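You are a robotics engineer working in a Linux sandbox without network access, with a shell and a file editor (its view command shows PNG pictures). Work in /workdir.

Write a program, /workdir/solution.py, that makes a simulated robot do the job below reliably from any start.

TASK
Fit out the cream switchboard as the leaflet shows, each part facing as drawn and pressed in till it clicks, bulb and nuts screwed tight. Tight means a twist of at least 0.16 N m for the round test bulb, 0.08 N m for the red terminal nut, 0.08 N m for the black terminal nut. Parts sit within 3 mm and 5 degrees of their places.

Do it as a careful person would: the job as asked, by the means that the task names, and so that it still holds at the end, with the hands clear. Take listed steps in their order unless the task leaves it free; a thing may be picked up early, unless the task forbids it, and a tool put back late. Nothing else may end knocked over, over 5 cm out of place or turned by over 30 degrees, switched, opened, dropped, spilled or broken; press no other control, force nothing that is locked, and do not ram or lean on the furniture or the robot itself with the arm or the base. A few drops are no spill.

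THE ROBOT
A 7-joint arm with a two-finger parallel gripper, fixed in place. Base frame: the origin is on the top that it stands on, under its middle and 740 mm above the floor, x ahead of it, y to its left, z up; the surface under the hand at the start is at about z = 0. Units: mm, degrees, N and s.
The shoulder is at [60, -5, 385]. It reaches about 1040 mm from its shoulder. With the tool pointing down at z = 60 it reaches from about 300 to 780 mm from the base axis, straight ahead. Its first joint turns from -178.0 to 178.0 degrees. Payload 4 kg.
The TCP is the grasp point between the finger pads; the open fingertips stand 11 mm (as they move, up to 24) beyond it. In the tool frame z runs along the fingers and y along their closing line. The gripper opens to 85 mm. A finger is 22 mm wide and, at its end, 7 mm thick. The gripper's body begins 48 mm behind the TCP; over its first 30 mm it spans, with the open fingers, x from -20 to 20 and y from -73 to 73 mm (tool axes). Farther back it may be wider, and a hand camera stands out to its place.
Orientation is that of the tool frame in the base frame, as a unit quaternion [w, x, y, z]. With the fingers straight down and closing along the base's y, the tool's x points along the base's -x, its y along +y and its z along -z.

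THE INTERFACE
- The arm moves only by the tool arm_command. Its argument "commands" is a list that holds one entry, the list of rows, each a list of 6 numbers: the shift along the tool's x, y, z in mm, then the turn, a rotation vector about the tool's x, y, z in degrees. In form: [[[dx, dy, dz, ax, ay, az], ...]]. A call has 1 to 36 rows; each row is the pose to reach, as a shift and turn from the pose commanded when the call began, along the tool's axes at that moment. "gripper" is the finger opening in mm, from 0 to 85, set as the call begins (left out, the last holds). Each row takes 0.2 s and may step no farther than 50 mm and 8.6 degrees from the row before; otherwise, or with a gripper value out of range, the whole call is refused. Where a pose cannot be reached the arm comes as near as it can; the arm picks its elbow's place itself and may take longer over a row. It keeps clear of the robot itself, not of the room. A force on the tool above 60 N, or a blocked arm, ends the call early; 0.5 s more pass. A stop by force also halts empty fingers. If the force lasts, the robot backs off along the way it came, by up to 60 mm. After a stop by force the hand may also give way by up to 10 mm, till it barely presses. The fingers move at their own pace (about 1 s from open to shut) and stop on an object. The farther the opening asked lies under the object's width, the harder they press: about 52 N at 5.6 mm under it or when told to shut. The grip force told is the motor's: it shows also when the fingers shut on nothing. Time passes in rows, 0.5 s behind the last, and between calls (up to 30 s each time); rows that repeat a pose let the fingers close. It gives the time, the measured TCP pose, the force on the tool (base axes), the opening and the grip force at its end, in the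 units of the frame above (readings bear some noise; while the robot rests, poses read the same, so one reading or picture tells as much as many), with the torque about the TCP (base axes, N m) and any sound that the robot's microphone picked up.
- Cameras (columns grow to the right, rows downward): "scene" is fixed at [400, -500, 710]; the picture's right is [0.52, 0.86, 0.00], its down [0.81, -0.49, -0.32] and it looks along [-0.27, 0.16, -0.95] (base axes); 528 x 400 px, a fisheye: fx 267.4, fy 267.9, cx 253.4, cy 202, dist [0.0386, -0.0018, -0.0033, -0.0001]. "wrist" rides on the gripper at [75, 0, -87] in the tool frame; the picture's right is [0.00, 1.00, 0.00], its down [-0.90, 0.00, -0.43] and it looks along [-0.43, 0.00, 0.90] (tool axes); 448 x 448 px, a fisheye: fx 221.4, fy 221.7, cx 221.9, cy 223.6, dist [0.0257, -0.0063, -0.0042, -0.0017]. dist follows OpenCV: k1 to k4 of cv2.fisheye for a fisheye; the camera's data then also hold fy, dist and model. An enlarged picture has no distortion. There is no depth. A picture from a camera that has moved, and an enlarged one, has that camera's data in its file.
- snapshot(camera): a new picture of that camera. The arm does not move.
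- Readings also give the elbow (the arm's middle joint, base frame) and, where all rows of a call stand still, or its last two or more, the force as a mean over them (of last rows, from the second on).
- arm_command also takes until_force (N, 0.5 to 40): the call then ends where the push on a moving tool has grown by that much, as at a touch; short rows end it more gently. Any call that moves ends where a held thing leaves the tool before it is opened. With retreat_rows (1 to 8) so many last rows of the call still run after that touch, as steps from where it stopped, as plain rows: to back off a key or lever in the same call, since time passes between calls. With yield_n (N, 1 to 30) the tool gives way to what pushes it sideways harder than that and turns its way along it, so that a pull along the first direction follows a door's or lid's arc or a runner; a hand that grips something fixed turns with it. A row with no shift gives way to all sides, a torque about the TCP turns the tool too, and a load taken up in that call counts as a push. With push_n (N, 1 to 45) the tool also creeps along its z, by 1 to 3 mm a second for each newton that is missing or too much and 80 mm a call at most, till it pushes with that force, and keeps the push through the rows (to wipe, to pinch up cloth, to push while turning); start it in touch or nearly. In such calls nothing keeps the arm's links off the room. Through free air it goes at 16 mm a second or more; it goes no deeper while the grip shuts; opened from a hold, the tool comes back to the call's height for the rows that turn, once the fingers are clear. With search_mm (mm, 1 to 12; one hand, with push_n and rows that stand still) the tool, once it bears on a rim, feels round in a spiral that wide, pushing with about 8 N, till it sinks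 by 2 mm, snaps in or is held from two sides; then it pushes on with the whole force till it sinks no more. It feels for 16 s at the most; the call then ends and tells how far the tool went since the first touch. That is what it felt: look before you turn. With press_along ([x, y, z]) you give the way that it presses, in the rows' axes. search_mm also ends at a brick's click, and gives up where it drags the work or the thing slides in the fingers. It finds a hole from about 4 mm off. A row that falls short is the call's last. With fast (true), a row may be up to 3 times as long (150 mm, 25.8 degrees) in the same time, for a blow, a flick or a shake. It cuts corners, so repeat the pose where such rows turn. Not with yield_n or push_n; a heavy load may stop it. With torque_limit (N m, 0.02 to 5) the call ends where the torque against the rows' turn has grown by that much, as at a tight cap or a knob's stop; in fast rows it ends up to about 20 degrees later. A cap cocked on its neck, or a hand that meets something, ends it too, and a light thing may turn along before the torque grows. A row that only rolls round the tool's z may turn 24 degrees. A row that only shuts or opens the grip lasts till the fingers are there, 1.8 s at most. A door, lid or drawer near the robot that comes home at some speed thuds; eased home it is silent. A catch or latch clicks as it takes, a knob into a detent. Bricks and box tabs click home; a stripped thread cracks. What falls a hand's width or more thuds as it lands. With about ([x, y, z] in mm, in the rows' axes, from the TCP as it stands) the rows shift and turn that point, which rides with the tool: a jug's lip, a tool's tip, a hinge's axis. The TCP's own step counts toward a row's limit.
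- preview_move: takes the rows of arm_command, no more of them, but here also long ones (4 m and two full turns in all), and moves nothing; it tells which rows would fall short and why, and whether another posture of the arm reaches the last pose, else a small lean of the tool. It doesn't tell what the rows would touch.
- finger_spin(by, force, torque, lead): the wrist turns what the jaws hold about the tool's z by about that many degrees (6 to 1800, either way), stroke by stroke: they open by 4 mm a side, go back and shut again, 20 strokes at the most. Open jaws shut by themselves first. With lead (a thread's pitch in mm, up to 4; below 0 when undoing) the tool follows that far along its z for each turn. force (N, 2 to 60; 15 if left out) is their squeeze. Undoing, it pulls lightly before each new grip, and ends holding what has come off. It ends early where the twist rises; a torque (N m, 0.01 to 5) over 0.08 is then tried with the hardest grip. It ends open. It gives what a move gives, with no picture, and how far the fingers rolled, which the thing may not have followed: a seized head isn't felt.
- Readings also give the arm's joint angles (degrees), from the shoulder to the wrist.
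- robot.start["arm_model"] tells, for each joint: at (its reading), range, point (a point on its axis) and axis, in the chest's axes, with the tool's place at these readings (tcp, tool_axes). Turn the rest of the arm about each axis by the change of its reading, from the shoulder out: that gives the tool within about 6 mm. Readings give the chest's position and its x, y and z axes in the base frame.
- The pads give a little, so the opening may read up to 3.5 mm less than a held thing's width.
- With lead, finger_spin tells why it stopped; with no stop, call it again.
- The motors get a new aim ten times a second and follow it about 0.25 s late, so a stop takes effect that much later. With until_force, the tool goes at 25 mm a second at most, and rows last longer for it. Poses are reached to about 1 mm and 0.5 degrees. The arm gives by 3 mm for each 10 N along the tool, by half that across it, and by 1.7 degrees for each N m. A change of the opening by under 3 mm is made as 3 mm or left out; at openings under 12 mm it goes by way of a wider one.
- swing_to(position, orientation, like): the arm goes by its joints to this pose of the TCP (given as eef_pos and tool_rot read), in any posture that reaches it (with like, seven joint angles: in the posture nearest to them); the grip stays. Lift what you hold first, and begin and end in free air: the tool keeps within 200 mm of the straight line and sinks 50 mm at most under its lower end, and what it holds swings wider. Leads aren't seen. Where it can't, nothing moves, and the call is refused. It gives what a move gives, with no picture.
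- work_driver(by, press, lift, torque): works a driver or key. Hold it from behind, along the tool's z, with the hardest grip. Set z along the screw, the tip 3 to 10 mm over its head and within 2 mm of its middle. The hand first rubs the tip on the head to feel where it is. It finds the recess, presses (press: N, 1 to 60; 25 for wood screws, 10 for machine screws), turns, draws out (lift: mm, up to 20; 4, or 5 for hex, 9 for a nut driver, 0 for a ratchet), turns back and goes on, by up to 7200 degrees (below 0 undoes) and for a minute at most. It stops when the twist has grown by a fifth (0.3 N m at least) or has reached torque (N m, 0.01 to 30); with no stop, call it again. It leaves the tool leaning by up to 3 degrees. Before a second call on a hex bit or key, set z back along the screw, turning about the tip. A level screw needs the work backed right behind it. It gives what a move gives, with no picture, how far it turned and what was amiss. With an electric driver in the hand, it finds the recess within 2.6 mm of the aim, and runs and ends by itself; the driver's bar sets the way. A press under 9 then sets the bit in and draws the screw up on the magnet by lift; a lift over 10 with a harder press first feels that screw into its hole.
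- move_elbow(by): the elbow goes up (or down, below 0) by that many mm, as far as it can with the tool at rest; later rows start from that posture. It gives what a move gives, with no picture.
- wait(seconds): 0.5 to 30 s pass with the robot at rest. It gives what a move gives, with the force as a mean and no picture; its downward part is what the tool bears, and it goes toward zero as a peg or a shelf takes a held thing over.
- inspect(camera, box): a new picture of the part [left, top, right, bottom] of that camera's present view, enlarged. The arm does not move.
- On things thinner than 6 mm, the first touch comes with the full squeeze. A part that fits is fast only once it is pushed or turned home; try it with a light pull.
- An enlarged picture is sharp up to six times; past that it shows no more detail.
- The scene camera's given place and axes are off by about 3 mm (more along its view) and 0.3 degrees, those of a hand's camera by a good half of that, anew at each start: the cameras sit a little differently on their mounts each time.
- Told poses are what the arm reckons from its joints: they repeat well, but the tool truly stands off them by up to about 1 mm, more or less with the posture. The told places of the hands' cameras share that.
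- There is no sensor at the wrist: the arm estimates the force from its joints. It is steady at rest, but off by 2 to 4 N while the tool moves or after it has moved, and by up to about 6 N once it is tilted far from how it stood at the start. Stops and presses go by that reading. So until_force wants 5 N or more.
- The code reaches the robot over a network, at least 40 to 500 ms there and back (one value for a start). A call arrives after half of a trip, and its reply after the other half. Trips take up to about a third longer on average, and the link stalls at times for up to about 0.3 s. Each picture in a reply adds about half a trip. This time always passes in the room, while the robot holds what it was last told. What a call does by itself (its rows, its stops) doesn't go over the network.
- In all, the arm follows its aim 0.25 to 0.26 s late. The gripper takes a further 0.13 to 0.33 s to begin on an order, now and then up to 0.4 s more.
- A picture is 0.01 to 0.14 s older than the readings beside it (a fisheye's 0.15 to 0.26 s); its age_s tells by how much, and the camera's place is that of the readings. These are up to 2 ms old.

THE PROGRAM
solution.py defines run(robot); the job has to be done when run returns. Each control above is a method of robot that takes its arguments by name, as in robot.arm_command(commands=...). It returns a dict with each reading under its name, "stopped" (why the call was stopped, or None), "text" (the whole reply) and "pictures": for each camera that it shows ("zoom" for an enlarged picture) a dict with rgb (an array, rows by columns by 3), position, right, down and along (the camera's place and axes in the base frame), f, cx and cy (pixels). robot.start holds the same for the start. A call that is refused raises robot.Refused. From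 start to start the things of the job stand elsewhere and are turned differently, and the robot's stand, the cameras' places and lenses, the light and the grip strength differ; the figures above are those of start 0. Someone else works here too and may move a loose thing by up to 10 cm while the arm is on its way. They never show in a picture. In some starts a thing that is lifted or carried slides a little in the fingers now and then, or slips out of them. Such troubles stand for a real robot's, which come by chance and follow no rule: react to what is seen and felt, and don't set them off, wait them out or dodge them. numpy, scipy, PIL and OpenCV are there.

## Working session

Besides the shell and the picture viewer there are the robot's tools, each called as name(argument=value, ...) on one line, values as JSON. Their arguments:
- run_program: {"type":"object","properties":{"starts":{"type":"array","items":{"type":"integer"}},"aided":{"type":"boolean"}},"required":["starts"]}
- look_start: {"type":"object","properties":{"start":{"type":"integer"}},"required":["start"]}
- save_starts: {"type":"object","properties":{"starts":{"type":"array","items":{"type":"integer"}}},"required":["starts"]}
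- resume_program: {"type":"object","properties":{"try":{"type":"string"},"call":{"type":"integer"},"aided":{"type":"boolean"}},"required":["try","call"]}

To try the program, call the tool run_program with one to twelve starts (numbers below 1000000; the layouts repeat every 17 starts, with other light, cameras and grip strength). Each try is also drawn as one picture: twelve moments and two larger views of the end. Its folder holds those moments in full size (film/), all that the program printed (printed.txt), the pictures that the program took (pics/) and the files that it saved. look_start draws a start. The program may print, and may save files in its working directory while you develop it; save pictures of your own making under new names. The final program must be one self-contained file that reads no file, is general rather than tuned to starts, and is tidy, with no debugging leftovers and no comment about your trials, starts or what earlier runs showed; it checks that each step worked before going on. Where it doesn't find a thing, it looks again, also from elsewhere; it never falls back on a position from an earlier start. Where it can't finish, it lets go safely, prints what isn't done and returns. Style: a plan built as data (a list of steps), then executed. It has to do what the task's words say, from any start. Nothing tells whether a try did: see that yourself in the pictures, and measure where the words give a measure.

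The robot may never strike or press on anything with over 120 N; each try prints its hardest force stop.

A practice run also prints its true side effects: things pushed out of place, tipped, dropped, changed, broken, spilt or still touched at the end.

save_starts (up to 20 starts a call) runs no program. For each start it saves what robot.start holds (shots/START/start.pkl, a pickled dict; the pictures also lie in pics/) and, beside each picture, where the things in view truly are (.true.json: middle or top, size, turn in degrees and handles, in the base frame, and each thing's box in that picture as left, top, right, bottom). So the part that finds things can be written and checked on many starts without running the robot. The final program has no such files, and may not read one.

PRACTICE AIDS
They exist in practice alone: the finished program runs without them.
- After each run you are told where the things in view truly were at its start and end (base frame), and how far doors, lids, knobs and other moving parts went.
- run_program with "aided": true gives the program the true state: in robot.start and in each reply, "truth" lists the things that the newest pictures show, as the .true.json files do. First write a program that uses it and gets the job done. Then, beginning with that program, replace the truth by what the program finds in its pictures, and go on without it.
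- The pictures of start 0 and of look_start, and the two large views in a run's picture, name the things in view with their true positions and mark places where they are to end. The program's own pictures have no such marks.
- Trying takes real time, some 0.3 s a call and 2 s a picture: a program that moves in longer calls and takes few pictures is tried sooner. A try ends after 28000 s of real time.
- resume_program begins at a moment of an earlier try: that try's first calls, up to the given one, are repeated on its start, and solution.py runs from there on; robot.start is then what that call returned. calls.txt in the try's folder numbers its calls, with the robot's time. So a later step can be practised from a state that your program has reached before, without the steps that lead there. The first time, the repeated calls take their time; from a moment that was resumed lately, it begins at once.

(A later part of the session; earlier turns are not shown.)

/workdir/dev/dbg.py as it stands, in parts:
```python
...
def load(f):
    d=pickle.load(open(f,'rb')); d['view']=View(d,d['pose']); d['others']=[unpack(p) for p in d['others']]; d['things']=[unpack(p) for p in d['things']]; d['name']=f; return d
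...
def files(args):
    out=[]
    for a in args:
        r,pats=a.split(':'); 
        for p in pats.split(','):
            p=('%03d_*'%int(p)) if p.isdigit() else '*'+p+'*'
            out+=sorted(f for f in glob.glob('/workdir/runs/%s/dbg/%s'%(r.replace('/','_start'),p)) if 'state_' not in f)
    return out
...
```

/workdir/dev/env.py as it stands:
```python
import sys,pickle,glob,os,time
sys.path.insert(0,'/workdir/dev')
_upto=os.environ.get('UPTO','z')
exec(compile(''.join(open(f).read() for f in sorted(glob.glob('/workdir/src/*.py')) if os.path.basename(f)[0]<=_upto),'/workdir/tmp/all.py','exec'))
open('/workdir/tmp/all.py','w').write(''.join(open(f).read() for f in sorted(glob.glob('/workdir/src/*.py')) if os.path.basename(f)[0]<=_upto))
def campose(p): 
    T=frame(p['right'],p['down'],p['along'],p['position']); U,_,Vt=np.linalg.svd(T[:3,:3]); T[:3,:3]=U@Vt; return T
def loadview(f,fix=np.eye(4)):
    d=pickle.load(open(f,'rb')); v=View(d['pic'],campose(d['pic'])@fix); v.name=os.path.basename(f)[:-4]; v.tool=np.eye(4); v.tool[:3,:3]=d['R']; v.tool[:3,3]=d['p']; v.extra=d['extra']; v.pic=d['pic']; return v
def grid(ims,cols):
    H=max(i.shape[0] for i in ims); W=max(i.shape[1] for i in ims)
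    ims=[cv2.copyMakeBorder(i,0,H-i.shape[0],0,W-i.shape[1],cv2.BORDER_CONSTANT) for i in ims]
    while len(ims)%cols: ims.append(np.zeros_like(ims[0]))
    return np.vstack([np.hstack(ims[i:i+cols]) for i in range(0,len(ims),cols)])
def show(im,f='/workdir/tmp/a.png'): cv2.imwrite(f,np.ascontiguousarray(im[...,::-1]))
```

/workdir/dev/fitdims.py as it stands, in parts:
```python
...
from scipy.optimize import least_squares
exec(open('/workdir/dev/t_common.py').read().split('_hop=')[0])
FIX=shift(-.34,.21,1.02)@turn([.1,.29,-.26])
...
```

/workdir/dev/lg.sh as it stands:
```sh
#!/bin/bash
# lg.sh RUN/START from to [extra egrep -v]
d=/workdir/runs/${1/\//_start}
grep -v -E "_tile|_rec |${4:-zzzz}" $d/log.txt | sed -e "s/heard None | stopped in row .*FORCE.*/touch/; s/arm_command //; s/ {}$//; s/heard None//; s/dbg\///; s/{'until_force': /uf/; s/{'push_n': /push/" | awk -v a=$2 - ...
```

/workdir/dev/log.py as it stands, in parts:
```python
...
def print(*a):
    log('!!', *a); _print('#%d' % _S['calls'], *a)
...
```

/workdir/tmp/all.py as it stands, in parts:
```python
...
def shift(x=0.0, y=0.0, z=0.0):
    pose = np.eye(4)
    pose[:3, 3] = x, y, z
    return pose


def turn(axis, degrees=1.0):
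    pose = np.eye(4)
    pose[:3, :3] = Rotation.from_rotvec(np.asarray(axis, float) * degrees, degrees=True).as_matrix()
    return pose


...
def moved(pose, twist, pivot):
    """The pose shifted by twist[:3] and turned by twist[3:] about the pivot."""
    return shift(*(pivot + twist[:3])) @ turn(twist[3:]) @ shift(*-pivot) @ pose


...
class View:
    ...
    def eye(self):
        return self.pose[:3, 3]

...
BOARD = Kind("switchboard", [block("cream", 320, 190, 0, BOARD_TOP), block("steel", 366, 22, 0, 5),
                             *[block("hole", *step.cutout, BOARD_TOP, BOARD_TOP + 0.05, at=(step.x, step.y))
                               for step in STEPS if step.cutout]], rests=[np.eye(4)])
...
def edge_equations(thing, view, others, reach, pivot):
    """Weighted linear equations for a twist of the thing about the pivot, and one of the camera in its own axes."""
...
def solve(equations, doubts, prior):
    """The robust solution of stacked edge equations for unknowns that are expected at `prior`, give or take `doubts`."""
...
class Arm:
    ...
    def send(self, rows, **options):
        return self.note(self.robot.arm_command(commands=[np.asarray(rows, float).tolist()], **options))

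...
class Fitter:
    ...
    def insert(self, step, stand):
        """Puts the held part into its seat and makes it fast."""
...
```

```bash
cd /workdir; for s in 1 2 3; do awk '/===== 16/{p=1} p' runs/023_start$s/log.txt | grep -E "spin|seat_|hand_|target|push|=====|until" | sed -e "s/heard None//; s/stopped in row .*FORCE.*/touch/; s/arm_command//; s/dbg.//" | tr -s ' ' | cut -c1-175; echo; done | head -90
```

```text
 1526 #925 ===== 16 black nut
 1546 #939 163_hand_black_nut e0.96 d(tool) [0.2 0.1 0.2] [-0. -0.1 -0. ] gap 18.3
 1551 #944 164_hand_black_nut e0.94 d(tool) [-0.5 -0. -0.4] [-0. -1.1 -0. ] gap 18.3
 1552 #945 target [473.3 69. 85.5] at [473.5 68.5 100.7] rot [ 0.3 0.2 -0.1]
 1552 #946 {'until_force': 8.0} [473.5, 68.6, 92.2] F [0.5, -1.2, 1.3] gap 18.3 | touch
 1554 #947 {'until_force': 8.0} [473.5, 68.6, 92.2] F [0.5, -1.4, 1.1] gap 18.3 | touch
 1555 #948 finger_spin {'by': 720} [474.5, 69.6, 90.8] F [1.5, -3.2, 1.0] gap 28.5 | {'fingers rolled': 720.0, 'strokes': 5}
 1604 #949 finger_spin {'by': 720} [473.3, 68.7, 89.7] F [-1.7, -1.5, -0.7] gap 28.5 | {'fingers rolled': 720.0, 'strokes': 5}
 1662 #950 finger_spin {'by': 720} [473.3, 69.8, 88.6] F [-0.4, -3.2, 2.0] gap 27.9 | the twist at the wrist rose to the torque asked for {'fingers rolled': 686.0, 'strokes': 
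 1734 #954 165_seat_black_nut e0.92 h 0.2
 1734 #954 ===== 17 red nut
 1756 #969 167_hand_red_nut e0.95 d(tool) [-0.2 0.3 -0.1] [-0. -0. -0.] gap 18.3
 1761 #974 168_hand_red_nut e0.94 d(tool) [-0.1 0. -0. ] [-0. -0.1 -0. ] gap 18.3
 1762 #975 target [509. 34. 86.] at [508.9 33.9 100. ] rot [-0.1 -0.2 0.2]
 1762 #976 {'until_force': 8.0} [509.1, 34.1, 92.5] F [-0.5, -1.9, 2.6] gap 18.3 | touch
 1763 #977 {'until_force': 8.0} [509.1, 34.1, 92.5] F [-0.6, -2.0, 2.8] gap 18.3 | touch
 1764 #978 finger_spin {'by': 720} [509.4, 33.6, 91.1] F [0.9, -3.1, 1.4] gap 28.5 | {'fingers rolled': 720.0, 'strokes': 5}
 1813 #979 finger_spin {'by': 720} [508.9, 34.0, 90.0] F [-1.0, -4.1, 1.6] gap 28.5 | {'fingers rolled': 720.0, 'strokes': 5}
 1872 #980 finger_spin {'by': 720} [509.8, 34.2, 89.7] F [1.7, -1.0, 2.0] gap 27.6 | the twist at the wrist rose to the torque asked for {'fingers rolled': 683.0, 'strokes': 6
 1943 #984 169_seat_red_nut e0.93 h 0.1
 1943 #984 ===== 18 test bulb
 1985 #1003 171_hand_test_bulb e0.76 d(tool) [-0. -0.3 0.8] [-0.1 -0.9 0.1] gap 44.0
 1990 #1008 172_hand_test_bulb e0.80 d(tool) [-0.1 -0.1 -0.1] [-0.1 -0. 0.1] gap 44.0
 1992 #1009 target [713. 167.7 68.5] at [713.3 167.3 85.9] rot [-0.2 -0.1 -0. ]
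 1992 #1010 {'until_force': 5} [713.2, 167.7, 69.0] F [0.8, -1.2, 3.7] gap 44.0 | touch
 2026 #1029 174_hand_test_bulb e0.96 d(tool) [ 0.2 0.7 -0.1] [0.3 0.1 0. ] gap 44.3
 2031 #1034 175_hand_test_bulb e0.98 d(tool) [-0.1 -0. 0. ] [ 0.1 -0.2 -0. ] gap 44.3
 2032 #1035 target [446.7 7.5 127.7] at [446.9 7.5 144.9] rot [ 0.4 0.3 -0.3]
 2032 #1036 {'until_force': 8.0} [446.0, 7.3, 135.8] F [-0.7, -2.2, 2.8] gap 44.3 | touch
 2034 #1037 {'until_force': 8.0} [446.1, 7.3, 135.8] F [-0.6, -3.9, 1.3] gap 44.3 | touch
 2035 #1038 finger_spin {'by': 720} [446.4, 7.1, 129.6] F [0.4, -1.6, 2.1] gap 64.8 | {'fingers rolled': 720.0, 'strokes': 5}
 2086 #1039 finger_spin {'by': 720} [445.8, 8.3, 127.3] F [0.8, -3.3, 0.3] gap 64.8 | the twist at the wrist rose to the torque asked for {'fingers rolled': 354.0, 'strokes': 
 2135 #1043 176_seat_test_bulb e0.99 h -2.5

 1622 #998 ===== 16 black nut
 1658 #1016 176_hand_black_nut e0.83 d(tool) [ 1. 0.3 -1.2] [ 0. 1. -0.] gap 18.1
 1664 #1021 177_hand_black_nut e0.92 d(tool) [-0.4 0.3 0.9] [ 0. -2.6 0. ] gap 18.1
 1665 #1022 target [437.3 34.3 86.6] at [437.5 34.1 102.2] rot [-0.3 0. 0.2]
 1665 #1023 {'until_force': 8.0} [437.7, 34.4, 93.4] F [0.3, -0.2, 2.3] gap 18.1 | touch
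 1666 #1024 {'until_force': 8.0} [437.7, 34.4, 93.4] F [0.3, -0.5, 2.2] gap 18.1 | touch
 1668 #1025 finger_spin {'by': 720} [439.9, 34.3, 91.2] F [0.4, 0.6, 0.8] gap 28.4 | {'fingers rolled': 720.0, 'strokes': 5}
 1716 #1026 finger_spin {'by': 720} [439.4, 34.5, 89.2] F [0.9, 0.2, 0.1] gap 28.4 | {'fingers rolled': 720.0, 'strokes': 5}
 1775 #1027 finger_spin {'by': 720} [439.5, 34.5, 87.7] F [1.5, -0.8, 0.5] gap 28.4 | the twist at the wrist rose to the torque asked for {'fingers rolled': 680.0, 'strokes': 
 1846 #1031 178_seat_black_nut e0.65 h 2.0
 1846 #1031 ===== 17 red nut
 1873 #1047 180_hand_red_nut e0.94 d(tool) [-0. -0.5 -0. ] [-0. -0. 0.] gap 18.8
 1878 #1052 181_hand_red_nut e0.97 d(tool) [-0. -0.1 0. ] [-0. -0. 0.] gap 18.8
 1879 #1053 target [473.2 -0.4 86.6] at [472.9 -0. 101.7] rot [ 0.1 -0.1 0. ]
 1879 #1054 {'until_force': 8.0} [473.0, -0.4, 92.9] F [0.1, -0.7, 2.5] gap 18.8 | touch
 1880 #1055 {'until_force': 8.0} [473.2, -0.5, 92.9] F [-0.5, 0.1, 2.1] gap 18.8 | touch
 1882 #1056 finger_spin {'by': 720} [474.4, -1.2, 90.4] F [1.5, 0.2, 1.2] gap 28.8 | {'fingers rolled': 720.0, 'strokes': 5}
 1931 #1057 finger_spin {'by': 720} [474.3, -1.1, 89.5] F [-0.8, -0.5, 0.2] gap 28.8 | {'fingers rolled': 720.0, 'strokes': 5}
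 1990 #1058 finger_spin {'by': 720} [474.7, -0.8, 88.1] F [-0.6, 0.3, 0.9] gap 28.8 | the twist at the wrist rose to the torque asked for {'fingers rolled': 681.0, 'strokes': 
 2061 #1062 182_seat_red_nut e0.70 h 2.8
 2061 #1062 ===== 18 test bulb
 2098 #1083 184_hand_test_bulb e0.88 d(tool) [-1.6 -0.3 1.4] [-0.2 -0.2 0.2] gap 44.0
 2103 #1088 185_hand_test_bulb e0.90 d(tool) [-0.1 -0.3 0.4] [-0.2 0.3 0.1] gap 44.0
 2104 #1089 target [679.7 153.3 71.3] at [680.5 153.1 88.7] rot [-0.2 0.3 -0.1]
 2133 #1108 187_hand_test_bulb e0.88 d(tool) [-0.4 -0.8 0.4] [ 0.1 0.2 -0. ] gap 44.4
 2138 #1113 188_hand_test_bulb e0.97 d(tool) [0.2 0.2 0.2] [-0. -0.1 0. ] gap 44.4
 2139 #1114 target [410.9 -26.6 129.1] at [411.4 -26.7 145.9] rot [-0.1 0. -0.4]
 2139 #1115 {'until_force': 8.0} [410.7, -27.0, 136.7] F [-0.2, -0.2, 1.5] gap 44.0 | touch
 2141 #1116 {'until_force': 8.0} [410.6, -27.0, 136.7] F [0.2, 0.4, 1.2] gap 44.0 | touch
 2142 #1117 finger_spin {'by': 720} [411.8, -27.4, 130.4] F [0.3, -0.3, 1.6] gap 64.8 | {'fingers rolled': 720.0, 'strokes': 5}
 2194 #1118 finger_spin {'by': 720} [411.1, -27.2, 126.7] F [0.4, -1.1, 1.5] gap 64.8 | the twist at the wrist rose to the torque asked for {'fingers rolled': 351.0, 'strokes'
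 2240 #1122 189_seat_test_bulb e0.70 h -0.7

 1602 #915 ===== 16 black nut
 1634 #932 158_hand_black_nut e0.95 d(tool) [-0.1 0.3 -0.1] [-0. -0.1 -0. ] gap 18.5
 1640 #937 159_hand_black_nut e0.95 d(tool) [0.1 0. 0.1] [ 0. -0. -0.] gap 18.5
 1641 #938 target [285.6 384.4 87.2] at [285.6 384.3 102.2] rot [-0.1 -0.1 0.3]
 1641 #939 {'until_force': 8.0} [285.9, 384.9, 93.4] F [0.5, 0.1, 0.3] gap 18.5 | touch
 1643 #940 {'until_force': 8.0} [285.9, 384.8, 93.4] F [0.6, 0.1, 0.1] gap 18.5 | touch
 1644 #941 finger_spin {'by': 720} [286.0, 385.1, 91.9] F [2.3, -1.6, 0.5] gap 28.5 | {'fingers rolled': 720.0, 'strokes': 5}
 1694 #942 finger_spin {'by': 720} [285.7, 385.1, 90.2] F [-0.8, 0.4, -1.1] gap 28.5 | {'fingers rolled': 720.0, 'strokes': 5}
 1753 #943 finger_spin {'by': 720} [285.6, 385.2, 88.0] F [0.7, -1.3, 0.1] gap 28.5 | {'fingers rolled': 720.0, 'strokes': 5}
 1811 #944 finger_spin {'by': 720} [285.5, 385.1, 88.2] F [-0.3, -0.6, 0.7] gap 28.5 | the twist at the wrist rose to the torque asked for {'fingers rolled': 2.0, 'strokes': 2
 1836 #948 160_seat_black_nut e0.83 h 0.4
 1836 #948 ===== 17 red nut
 1866 #965 162_hand_red_nut e0.94 d(tool) [ 0.3 -0. 0.2] [0. 0. 0.] gap 18.5
 1872 #970 163_hand_red_nut e0.92 d(tool) [-0.1 0. -0.2] [0. 0.7 0. ] gap 18.5
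 1873 #971 target [335.8 385.3 85.8] at [336. 385.1 100.5] rot [-0. 0.1 -0.1]
 1873 #972 {'until_force': 8.0} [336.3, 385.1, 92.7] F [-0.6, -0.7, 0.4] gap 18.5 | touch
 1875 #973 {'until_force': 8.0} [336.2, 385.1, 92.7] F [-0.5, -0.8, 0.3] gap 18.5 | touch
 1876 #974 finger_spin {'by': 720} [335.6, 385.3, 92.2] F [0.8, -0.2, -0.4] gap 28.5 | {'fingers rolled': 720.0, 'strokes': 6}
 1935 #975 finger_spin {'by': 720} [336.2, 385.2, 91.2] F [-0.5, 1.7, 1.3] gap 28.1 | {'fingers rolled': 720.0, 'strokes': 6}
 1996 #976 finger_spin {'by': 720} [336.2, 385.3, 90.3] F [-0.5, -1.4, 1.4] gap 28.5 | {'fingers rolled': 720.0, 'strokes': 6}
 2056 #977 finger_spin {'by': 720} [335.8, 385.4, 90.2] F [0.7, 0.5, -0.7] gap 28.5 | the twist at the wrist rose to the torque asked for {'fingers rolled': 2.0, 'strokes': 2}
 2072 #981 164_seat_red_nut e0.91 h 0.4
 2072 #981 ===== 18 test bulb
```

```bash
cd /workdir/dev; export OMP_NUM_THREADS=1 OPENBLAS_NUM_THREADS=1; grep -h calibrated ../runs/023_start*/log.txt; for s in 0 1 2 3; do grep "_seat_" ../runs/023_start$s/log.txt | awk '{printf "%s ", $NF}'; echo; done; cat > /tmp/c1.py <<'EOF'
import sys; sys.path.insert(0,'/workdir/dev')
from dbg import *
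np.set_printoptions(suppress=True,linewidth=170)
for s in range(4):
    ds=[load(f) for f in files(['023/%d:_seat_'%s])][:13]
    ds=[d for d in ds]
    b=[t for t in ds[0]['others'] if t.kind is BOARD][0]; spot=b.middle; told=[d['view'].pose for d in ds]
    doubts,tw=np.array([3,3,0.3,0.03,0.03,1,1.5,1.5,3,0.25,0.25,0.25]),np.zeros(12)
    for reach in (3,2,1.5,1,.7,.7):
        B=moved(np.eye(4),tw[:6],spot); eq=[]
        for d,T in zip(ds,told):
            d['view'].pose=T@shift(*tw[6:9])@turn(tw[9:]); p=d['things'][0]
            eq.append(edge_equations(replace(p,pose=B@p.pose),d['view'],[t for t in d['others']],reach,spot))
        tw+=solve(eq,doubts,-tw)
    print(s,tw.round(2))
EOF
python3 /tmp/c1.py; python3 dbg.py 4 0.7 023/1:96,97 023/2:79,127
```

```text
    56 #30 calibrated [270.16 149.52   0.06] -90.21 [ 0.24 -0.17  0.8 ] [-0.02  0.11  0.06]
    58 #30 calibrated [366.88 -14.69  -0.07] -134.96 [ 0.02  0.2  -2.61] [0.1  0.11 0.07]
    56 #29 calibrated [331.99 -49.04  -0.09] -135.01 [-1.66  1.41 -4.08] [0.01 0.02 0.02]
    61 #30 calibrated [269.82 250.08  -0.  ] -89.88 [ 0.52  0.54 -2.81] [ 0.16  0.01 -0.02]
0.8 0.8 0.8 -0.5 2.0 0.7 0.7 0.5 1.9 0.8 0.3 0.7 0.3 1.7 0.3 0.8 0.9 0.5 -1.9 
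0.9 1.2 1.2 1.1 0.2 0.4 1.9 1.5 1.9 1.4 0.4 1.3 1.7 1.1 1.8 1.0 0.2 0.1 -2.5 
1.1 0.4 1.1 1.8 3.1 2.7 3.3 2.6 1.5 2.6 3.3 2.6 2.2 2.4 1.9 2.3 0.8 2.5 0.6 2.0 2.8 -0.7 
0.8 0.7 0.9 0.4 0.9 1.6 1.0 0.8 0.9 0.6 0.2 0.6 0.3 1.1 0.4 0.8 0.4 0.4 -2.3 
0 [-0.49  0.25  0.35 -0.01  0.01  0.25  0.11  0.1   0.05  0.08  0.02 -0.24]
1 [-0.15 -0.3   0.05 -0.    0.02 -0.18  0.18 -0.95 -0.36 -0.03 -0.1   0.06]
2 [ 0.05 -0.77  0.65 -0.01  0.02 -0.12  0.66 -1.02 -0.81 -0.09 -0.11 -0.12]
3 [ 0.18 -0.1   0.22 -0.01 -0.02 -0.1  -0.06 -0.54 -0.51 -0.04 -0.03  0.1 ]
```

View /workdir/tmp/a.png

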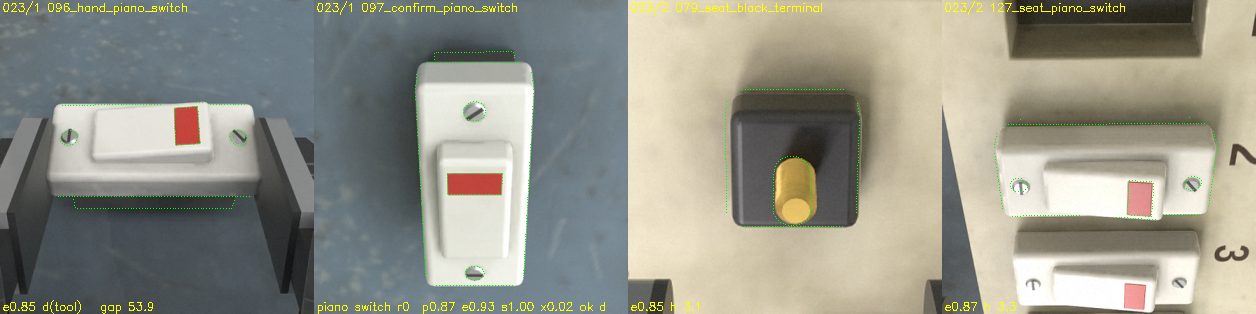

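```bash
cd /workdir; dev/lg.sh 023/1 708 800 | head -30; grep -A12 "#442 survey" runs/023_start1/log.txt | grep _rec | cut -c1-120; sed -n '432,442p' runs/023_start1/calls.txt; grep -h "hand_" runs/023_start*/log.txt | awk '{for(i=1;i<=NF;i++) if($i ~ /^e0/ && substr($i,2)+0<0.8) print}' | tr -s ' ' | cut -c1-120
```

```text
 708 #428 plan piano switch 1 w23 hold 3.7 pick 0.7 (18) put 1.6 (18) at [239. -66. 45.] 0.5s
 721 #433 travel to [ 6. -337. 104.] [-103. 45. 1. 110. -8. 43. -9.]
 723 #436 097_confirm_piano_switch piano switch r0 [ 9.2 -328.5 15.9] p0.87 e0.93 s1.00 x0.02 ok d [-0.8 1.5 0.3] [-0.3 0.3 0.5]
 731 #441 !! piano switch: the fingers did not shut on it as they should
 733 #442 survey [ 9. -328. 16.]
 739 #445 travel to [ 16. -284. 470.] [-96. -5. 2. 100. 0. 83. -0.]
 740 #452 plan piano switch 1 w23 hold 3.7 pick 0.6 (18) put 1.6 (18) at [239. -66. 45.] 0.4s
 751 #455 travel to [ -3. -434. 103.] [-101. 52. 2. 89. -7. 57. -10.]
 753 #458 104_confirm_piano_switch piano switch r0 [ 0.6 -426. 15.9] p0.86 e0.92 s1.00 x0.00 ok d [-0.2 1.3 0.3] [-0.2 0.2 -0. ]
 768 #465 travel to [244. -72. 135.] [-29. 33. 0. 136. -10. 28. -6.]
 770 #468 105_hand_piano_switch e0.96 d(tool) [-0.3 0.1 -0.3] [-0. -0. -0.1] gap 22.9
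 770 #469 goal shift [-0.53 0.56 0.2 ] [-0. 0. -0.03]
 775 #473 106_hand_piano_switch e0.92 d(tool) [-0.2 0.2 -0.3] [ 0. -0.1 -0.1] gap 22.9
 776 #474 target [245.1 -71.3 74.7] at [244.8 -71.3 91.7] rot [ 0.2 -0.5 0.1]
 776 #475 uf8.0} [245.2, -71.8, 77.2] F [-0.1, -1.9, 2.1] gap 22.9 touch
 778 #476 uf8.0} [245.2, -71.8, 77.2] F [-0.5, -1.7, 2.8] gap 22.9 touch
 779 #477 push20} [244.9, -71.6, 76.9] F [-0.1, -2.3, 19.9] gap 22.9 | 
 782 #478 push34} [244.9, -71.7, 75.7] F [0.3, -3.6, 32.2] gap 22.9 heard snap | 
 790 #482 107_seat_piano_switch e0.96 h 1.9
 790 #482 ===== 7 piano switch
 790 #482 plan piano switch 48 w54 hold 2.5 pick 1.9 (36) put 2.5 (54) at [ 110. -460. 14.] 3.5s
   740 #451 dbg/102_rec piano switch r2 [ 202.2 -350.4   11.5] p0.89 e0.90 s1.00 x0.00 ok
   740 #452 dbg/103_rec piano switch r0 [   0.8 -427.3   15.6] p0.89 e0.97 s1.00 x0.00 ok
432 720.7 s swing_to
433 721.7 s arm_command
434 722.8 s wait
435 723.0 s inspect
436 724.6 s arm_command
437 725.6 s arm_command
438 728.9 s arm_command
439 730.1 s arm_command
440 731.3 s arm_command
441 733.2 s arm_command
442 735.0 s arm_command
 648 #435 dbg/118_hand_piano_switch e0.72 d(tool) [ 0.1 -0.1 -0. ] [0. 0.1 0. ] gap 54.0
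 984 #630 dbg/140_hand_pilot_lamp e0.70 d(tool) [-0. -0.2 0. ] [ 0. 0.2 -0. ] gap 54.0
 1162 #742 dbg/154_hand_regulator_knob e0.70 d(tool) [-0.3 0.1 0.7] [-0. -5.1 -0.5] gap 24.3
 1167 #747 dbg/155_hand_regulator_knob e0.75 d(tool) [-0.8 0.2 2.2] [-0. 2.6 -0.2] gap 24.3
 519 #330 dbg/085_hand_red_terminal e0.62 d(tool) [-0.8 0. 0.7] [0. 3.2 0. ] gap 20.8
 525 #334 dbg/086_hand_red_terminal e0.69 d(tool) [ 4.1 -0.1 -5.6] [ 0. 12.7 -0.1] gap 20.8
 1130 #685 dbg/131_hand_pilot_lamp e0.77 d(tool) [-0.2 -0.1 -0.2] [ 0. -0. -0.] gap 53.9
 1216 #737 dbg/137_hand_fuse_base e0.79 d(tool) [-0.2 0.3 -0.1] [ 0.1 -0.2 0. ] gap 58.0
 1314 #795 dbg/145_hand_regulator_knob e0.58 d(tool) [-1. 0. 0.4] [ 0.1 6. -0.8] gap 24.5
 1320 #800 dbg/146_hand_regulator_knob e0.51 d(tool) [-0.1 0.1 -0.1] [0. 0. 0.3] gap 24.5
 1985 #1003 dbg/171_hand_test_bulb e0.76 d(tool) [-0. -0.3 0.8] [-0.1 -0.9 0.1] gap 44.0
 392 #252 dbg/074_hand_black_terminal e0.74 d(tool) [-0. -0.2 0. ] [-0. -0.1 -0.1] gap 20.9
 936 #577 dbg/114_hand_piano_switch e0.78 d(tool) [ 0.3 -0. 0.2] [-0.1 -0.4 0. ] gap 54.0
 373 #223 dbg/073_hand_bulb_holder e0.79 d(tool) [-0.2 0.7 0.1] [ 0.2 0.6 -0.1] gap 50.0
 888 #502 dbg/106_hand_piano_switch e0.75 d(tool) [-0.2 0. -0.2] [-0. 0. 0.] gap 54.0
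 2111 #1000 dbg/166_hand_test_bulb e0.77 d(tool) [-0.4 -0.1 1. ] [-0. -0.9 0. ] gap 44.0
 2117 #1005 dbg/167_hand_test_bulb e0.75 d(tool) [-0.1 -0.2 0. ] [-0. -0.3 0. ] gap 44.0
```

```bash
cd /workdir; dev/lg.sh 023/1 485 545 | cut -c1-140; dev/lg.sh 023/2 360 400 | cut -c1-140; python3 dev/dbg.py 5 0.7 023/1:84,85,86,87 023/2:73,74,75 023/0:118,140 023/3:166
```

```text
 490 #314 083_seat_black_terminal e0.95 h 0.2
 490 #314 ===== 5 red terminal
 490 #314 plan red terminal 48 none 0.1s
 490 #314 plan red terminal 48 none 0.1s
 490 #314 plan red terminal 48 none 0.2s
 490 #314 plan red terminal 48 w21 hold 4.5 pick 1.5 (12) put 1.0 (12) at [364. 360. 10.] 2.2s
 499 #317 travel to [812. 121. 95.] [ 8. 74. 1. 35. -5. 60. -104.]
 501 #320 084_confirm_red_terminal red terminal r2 [816.4 122.4 10. ] p0.75 e0.85 s1.00 x0.00 ok d [ 0.2 0.5 -0. ] [ 0.2 0.1 -0.1]
 516 #326 travel to [361. 356. 96.] [ 42. 46. -1. 106. -24. 28. -21.]
 519 #330 085_hand_red_terminal e0.62 d(tool) [-0.8 0. 0.7] [0. 3.2 0. ] gap 20.8
 525 #334 086_hand_red_terminal e0.69 d(tool) [ 4.1 -0.1 -5.6] [ 0. 12.7 -0.1] gap 20.8
 527 #335 target [364.1 356.4 31.2] at [364. 356.7 35.8] rot [0. 0.1 0.1]
 527 #336 uf5} [364.3, 356.8, 35.6] F [-0.1, -2.8, 1.8] gap 20.8 touch
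 528 #337 uf5} [364.1, 356.8, 35.6] F [-0.8, -2.1, 2.0] gap 20.8 touch
 532 #339 plan red terminal 48 w20 hold 2.5 pick 1.8 (30) put 2.3 (60) at [ 10. -330. 14.] 13.0s
 361 #236 travel to [649. -9. 93.] [12. 70. 0. 52. 26. 78. 30.]
 363 #239 073_confirm_black_terminal black terminal r2 [643.7 -23.8 10. ] p0.23 e0.81 s1.00 x0.00 ok d [-0.1 -1.1 -0. ] [-0.4 0.5 1.9]
 389 #249 travel to [ 198. -355. 92.] [-113. 66. 0. 124. 95. -59. 18.]
 392 #252 074_hand_black_terminal e0.74 d(tool) [-0. -0.2 0. ] [-0. -0.1 -0.1] gap 20.9
 398 #256 075_hand_black_terminal e0.84 d(tool) [ 0.1 -0.3 0.1] [-0. 0. -0.1] gap 20.9
 399 #257 target [ 196.6 -355.9 31.6] at [ 196.3 -355.8 36.7] rot [ 0.1 -0.3 0.2]
 399 #258 uf5} [196.9, -356.2, 30.8] F [-1.7, 1.0, 1.6] gap 20.9 touch
```

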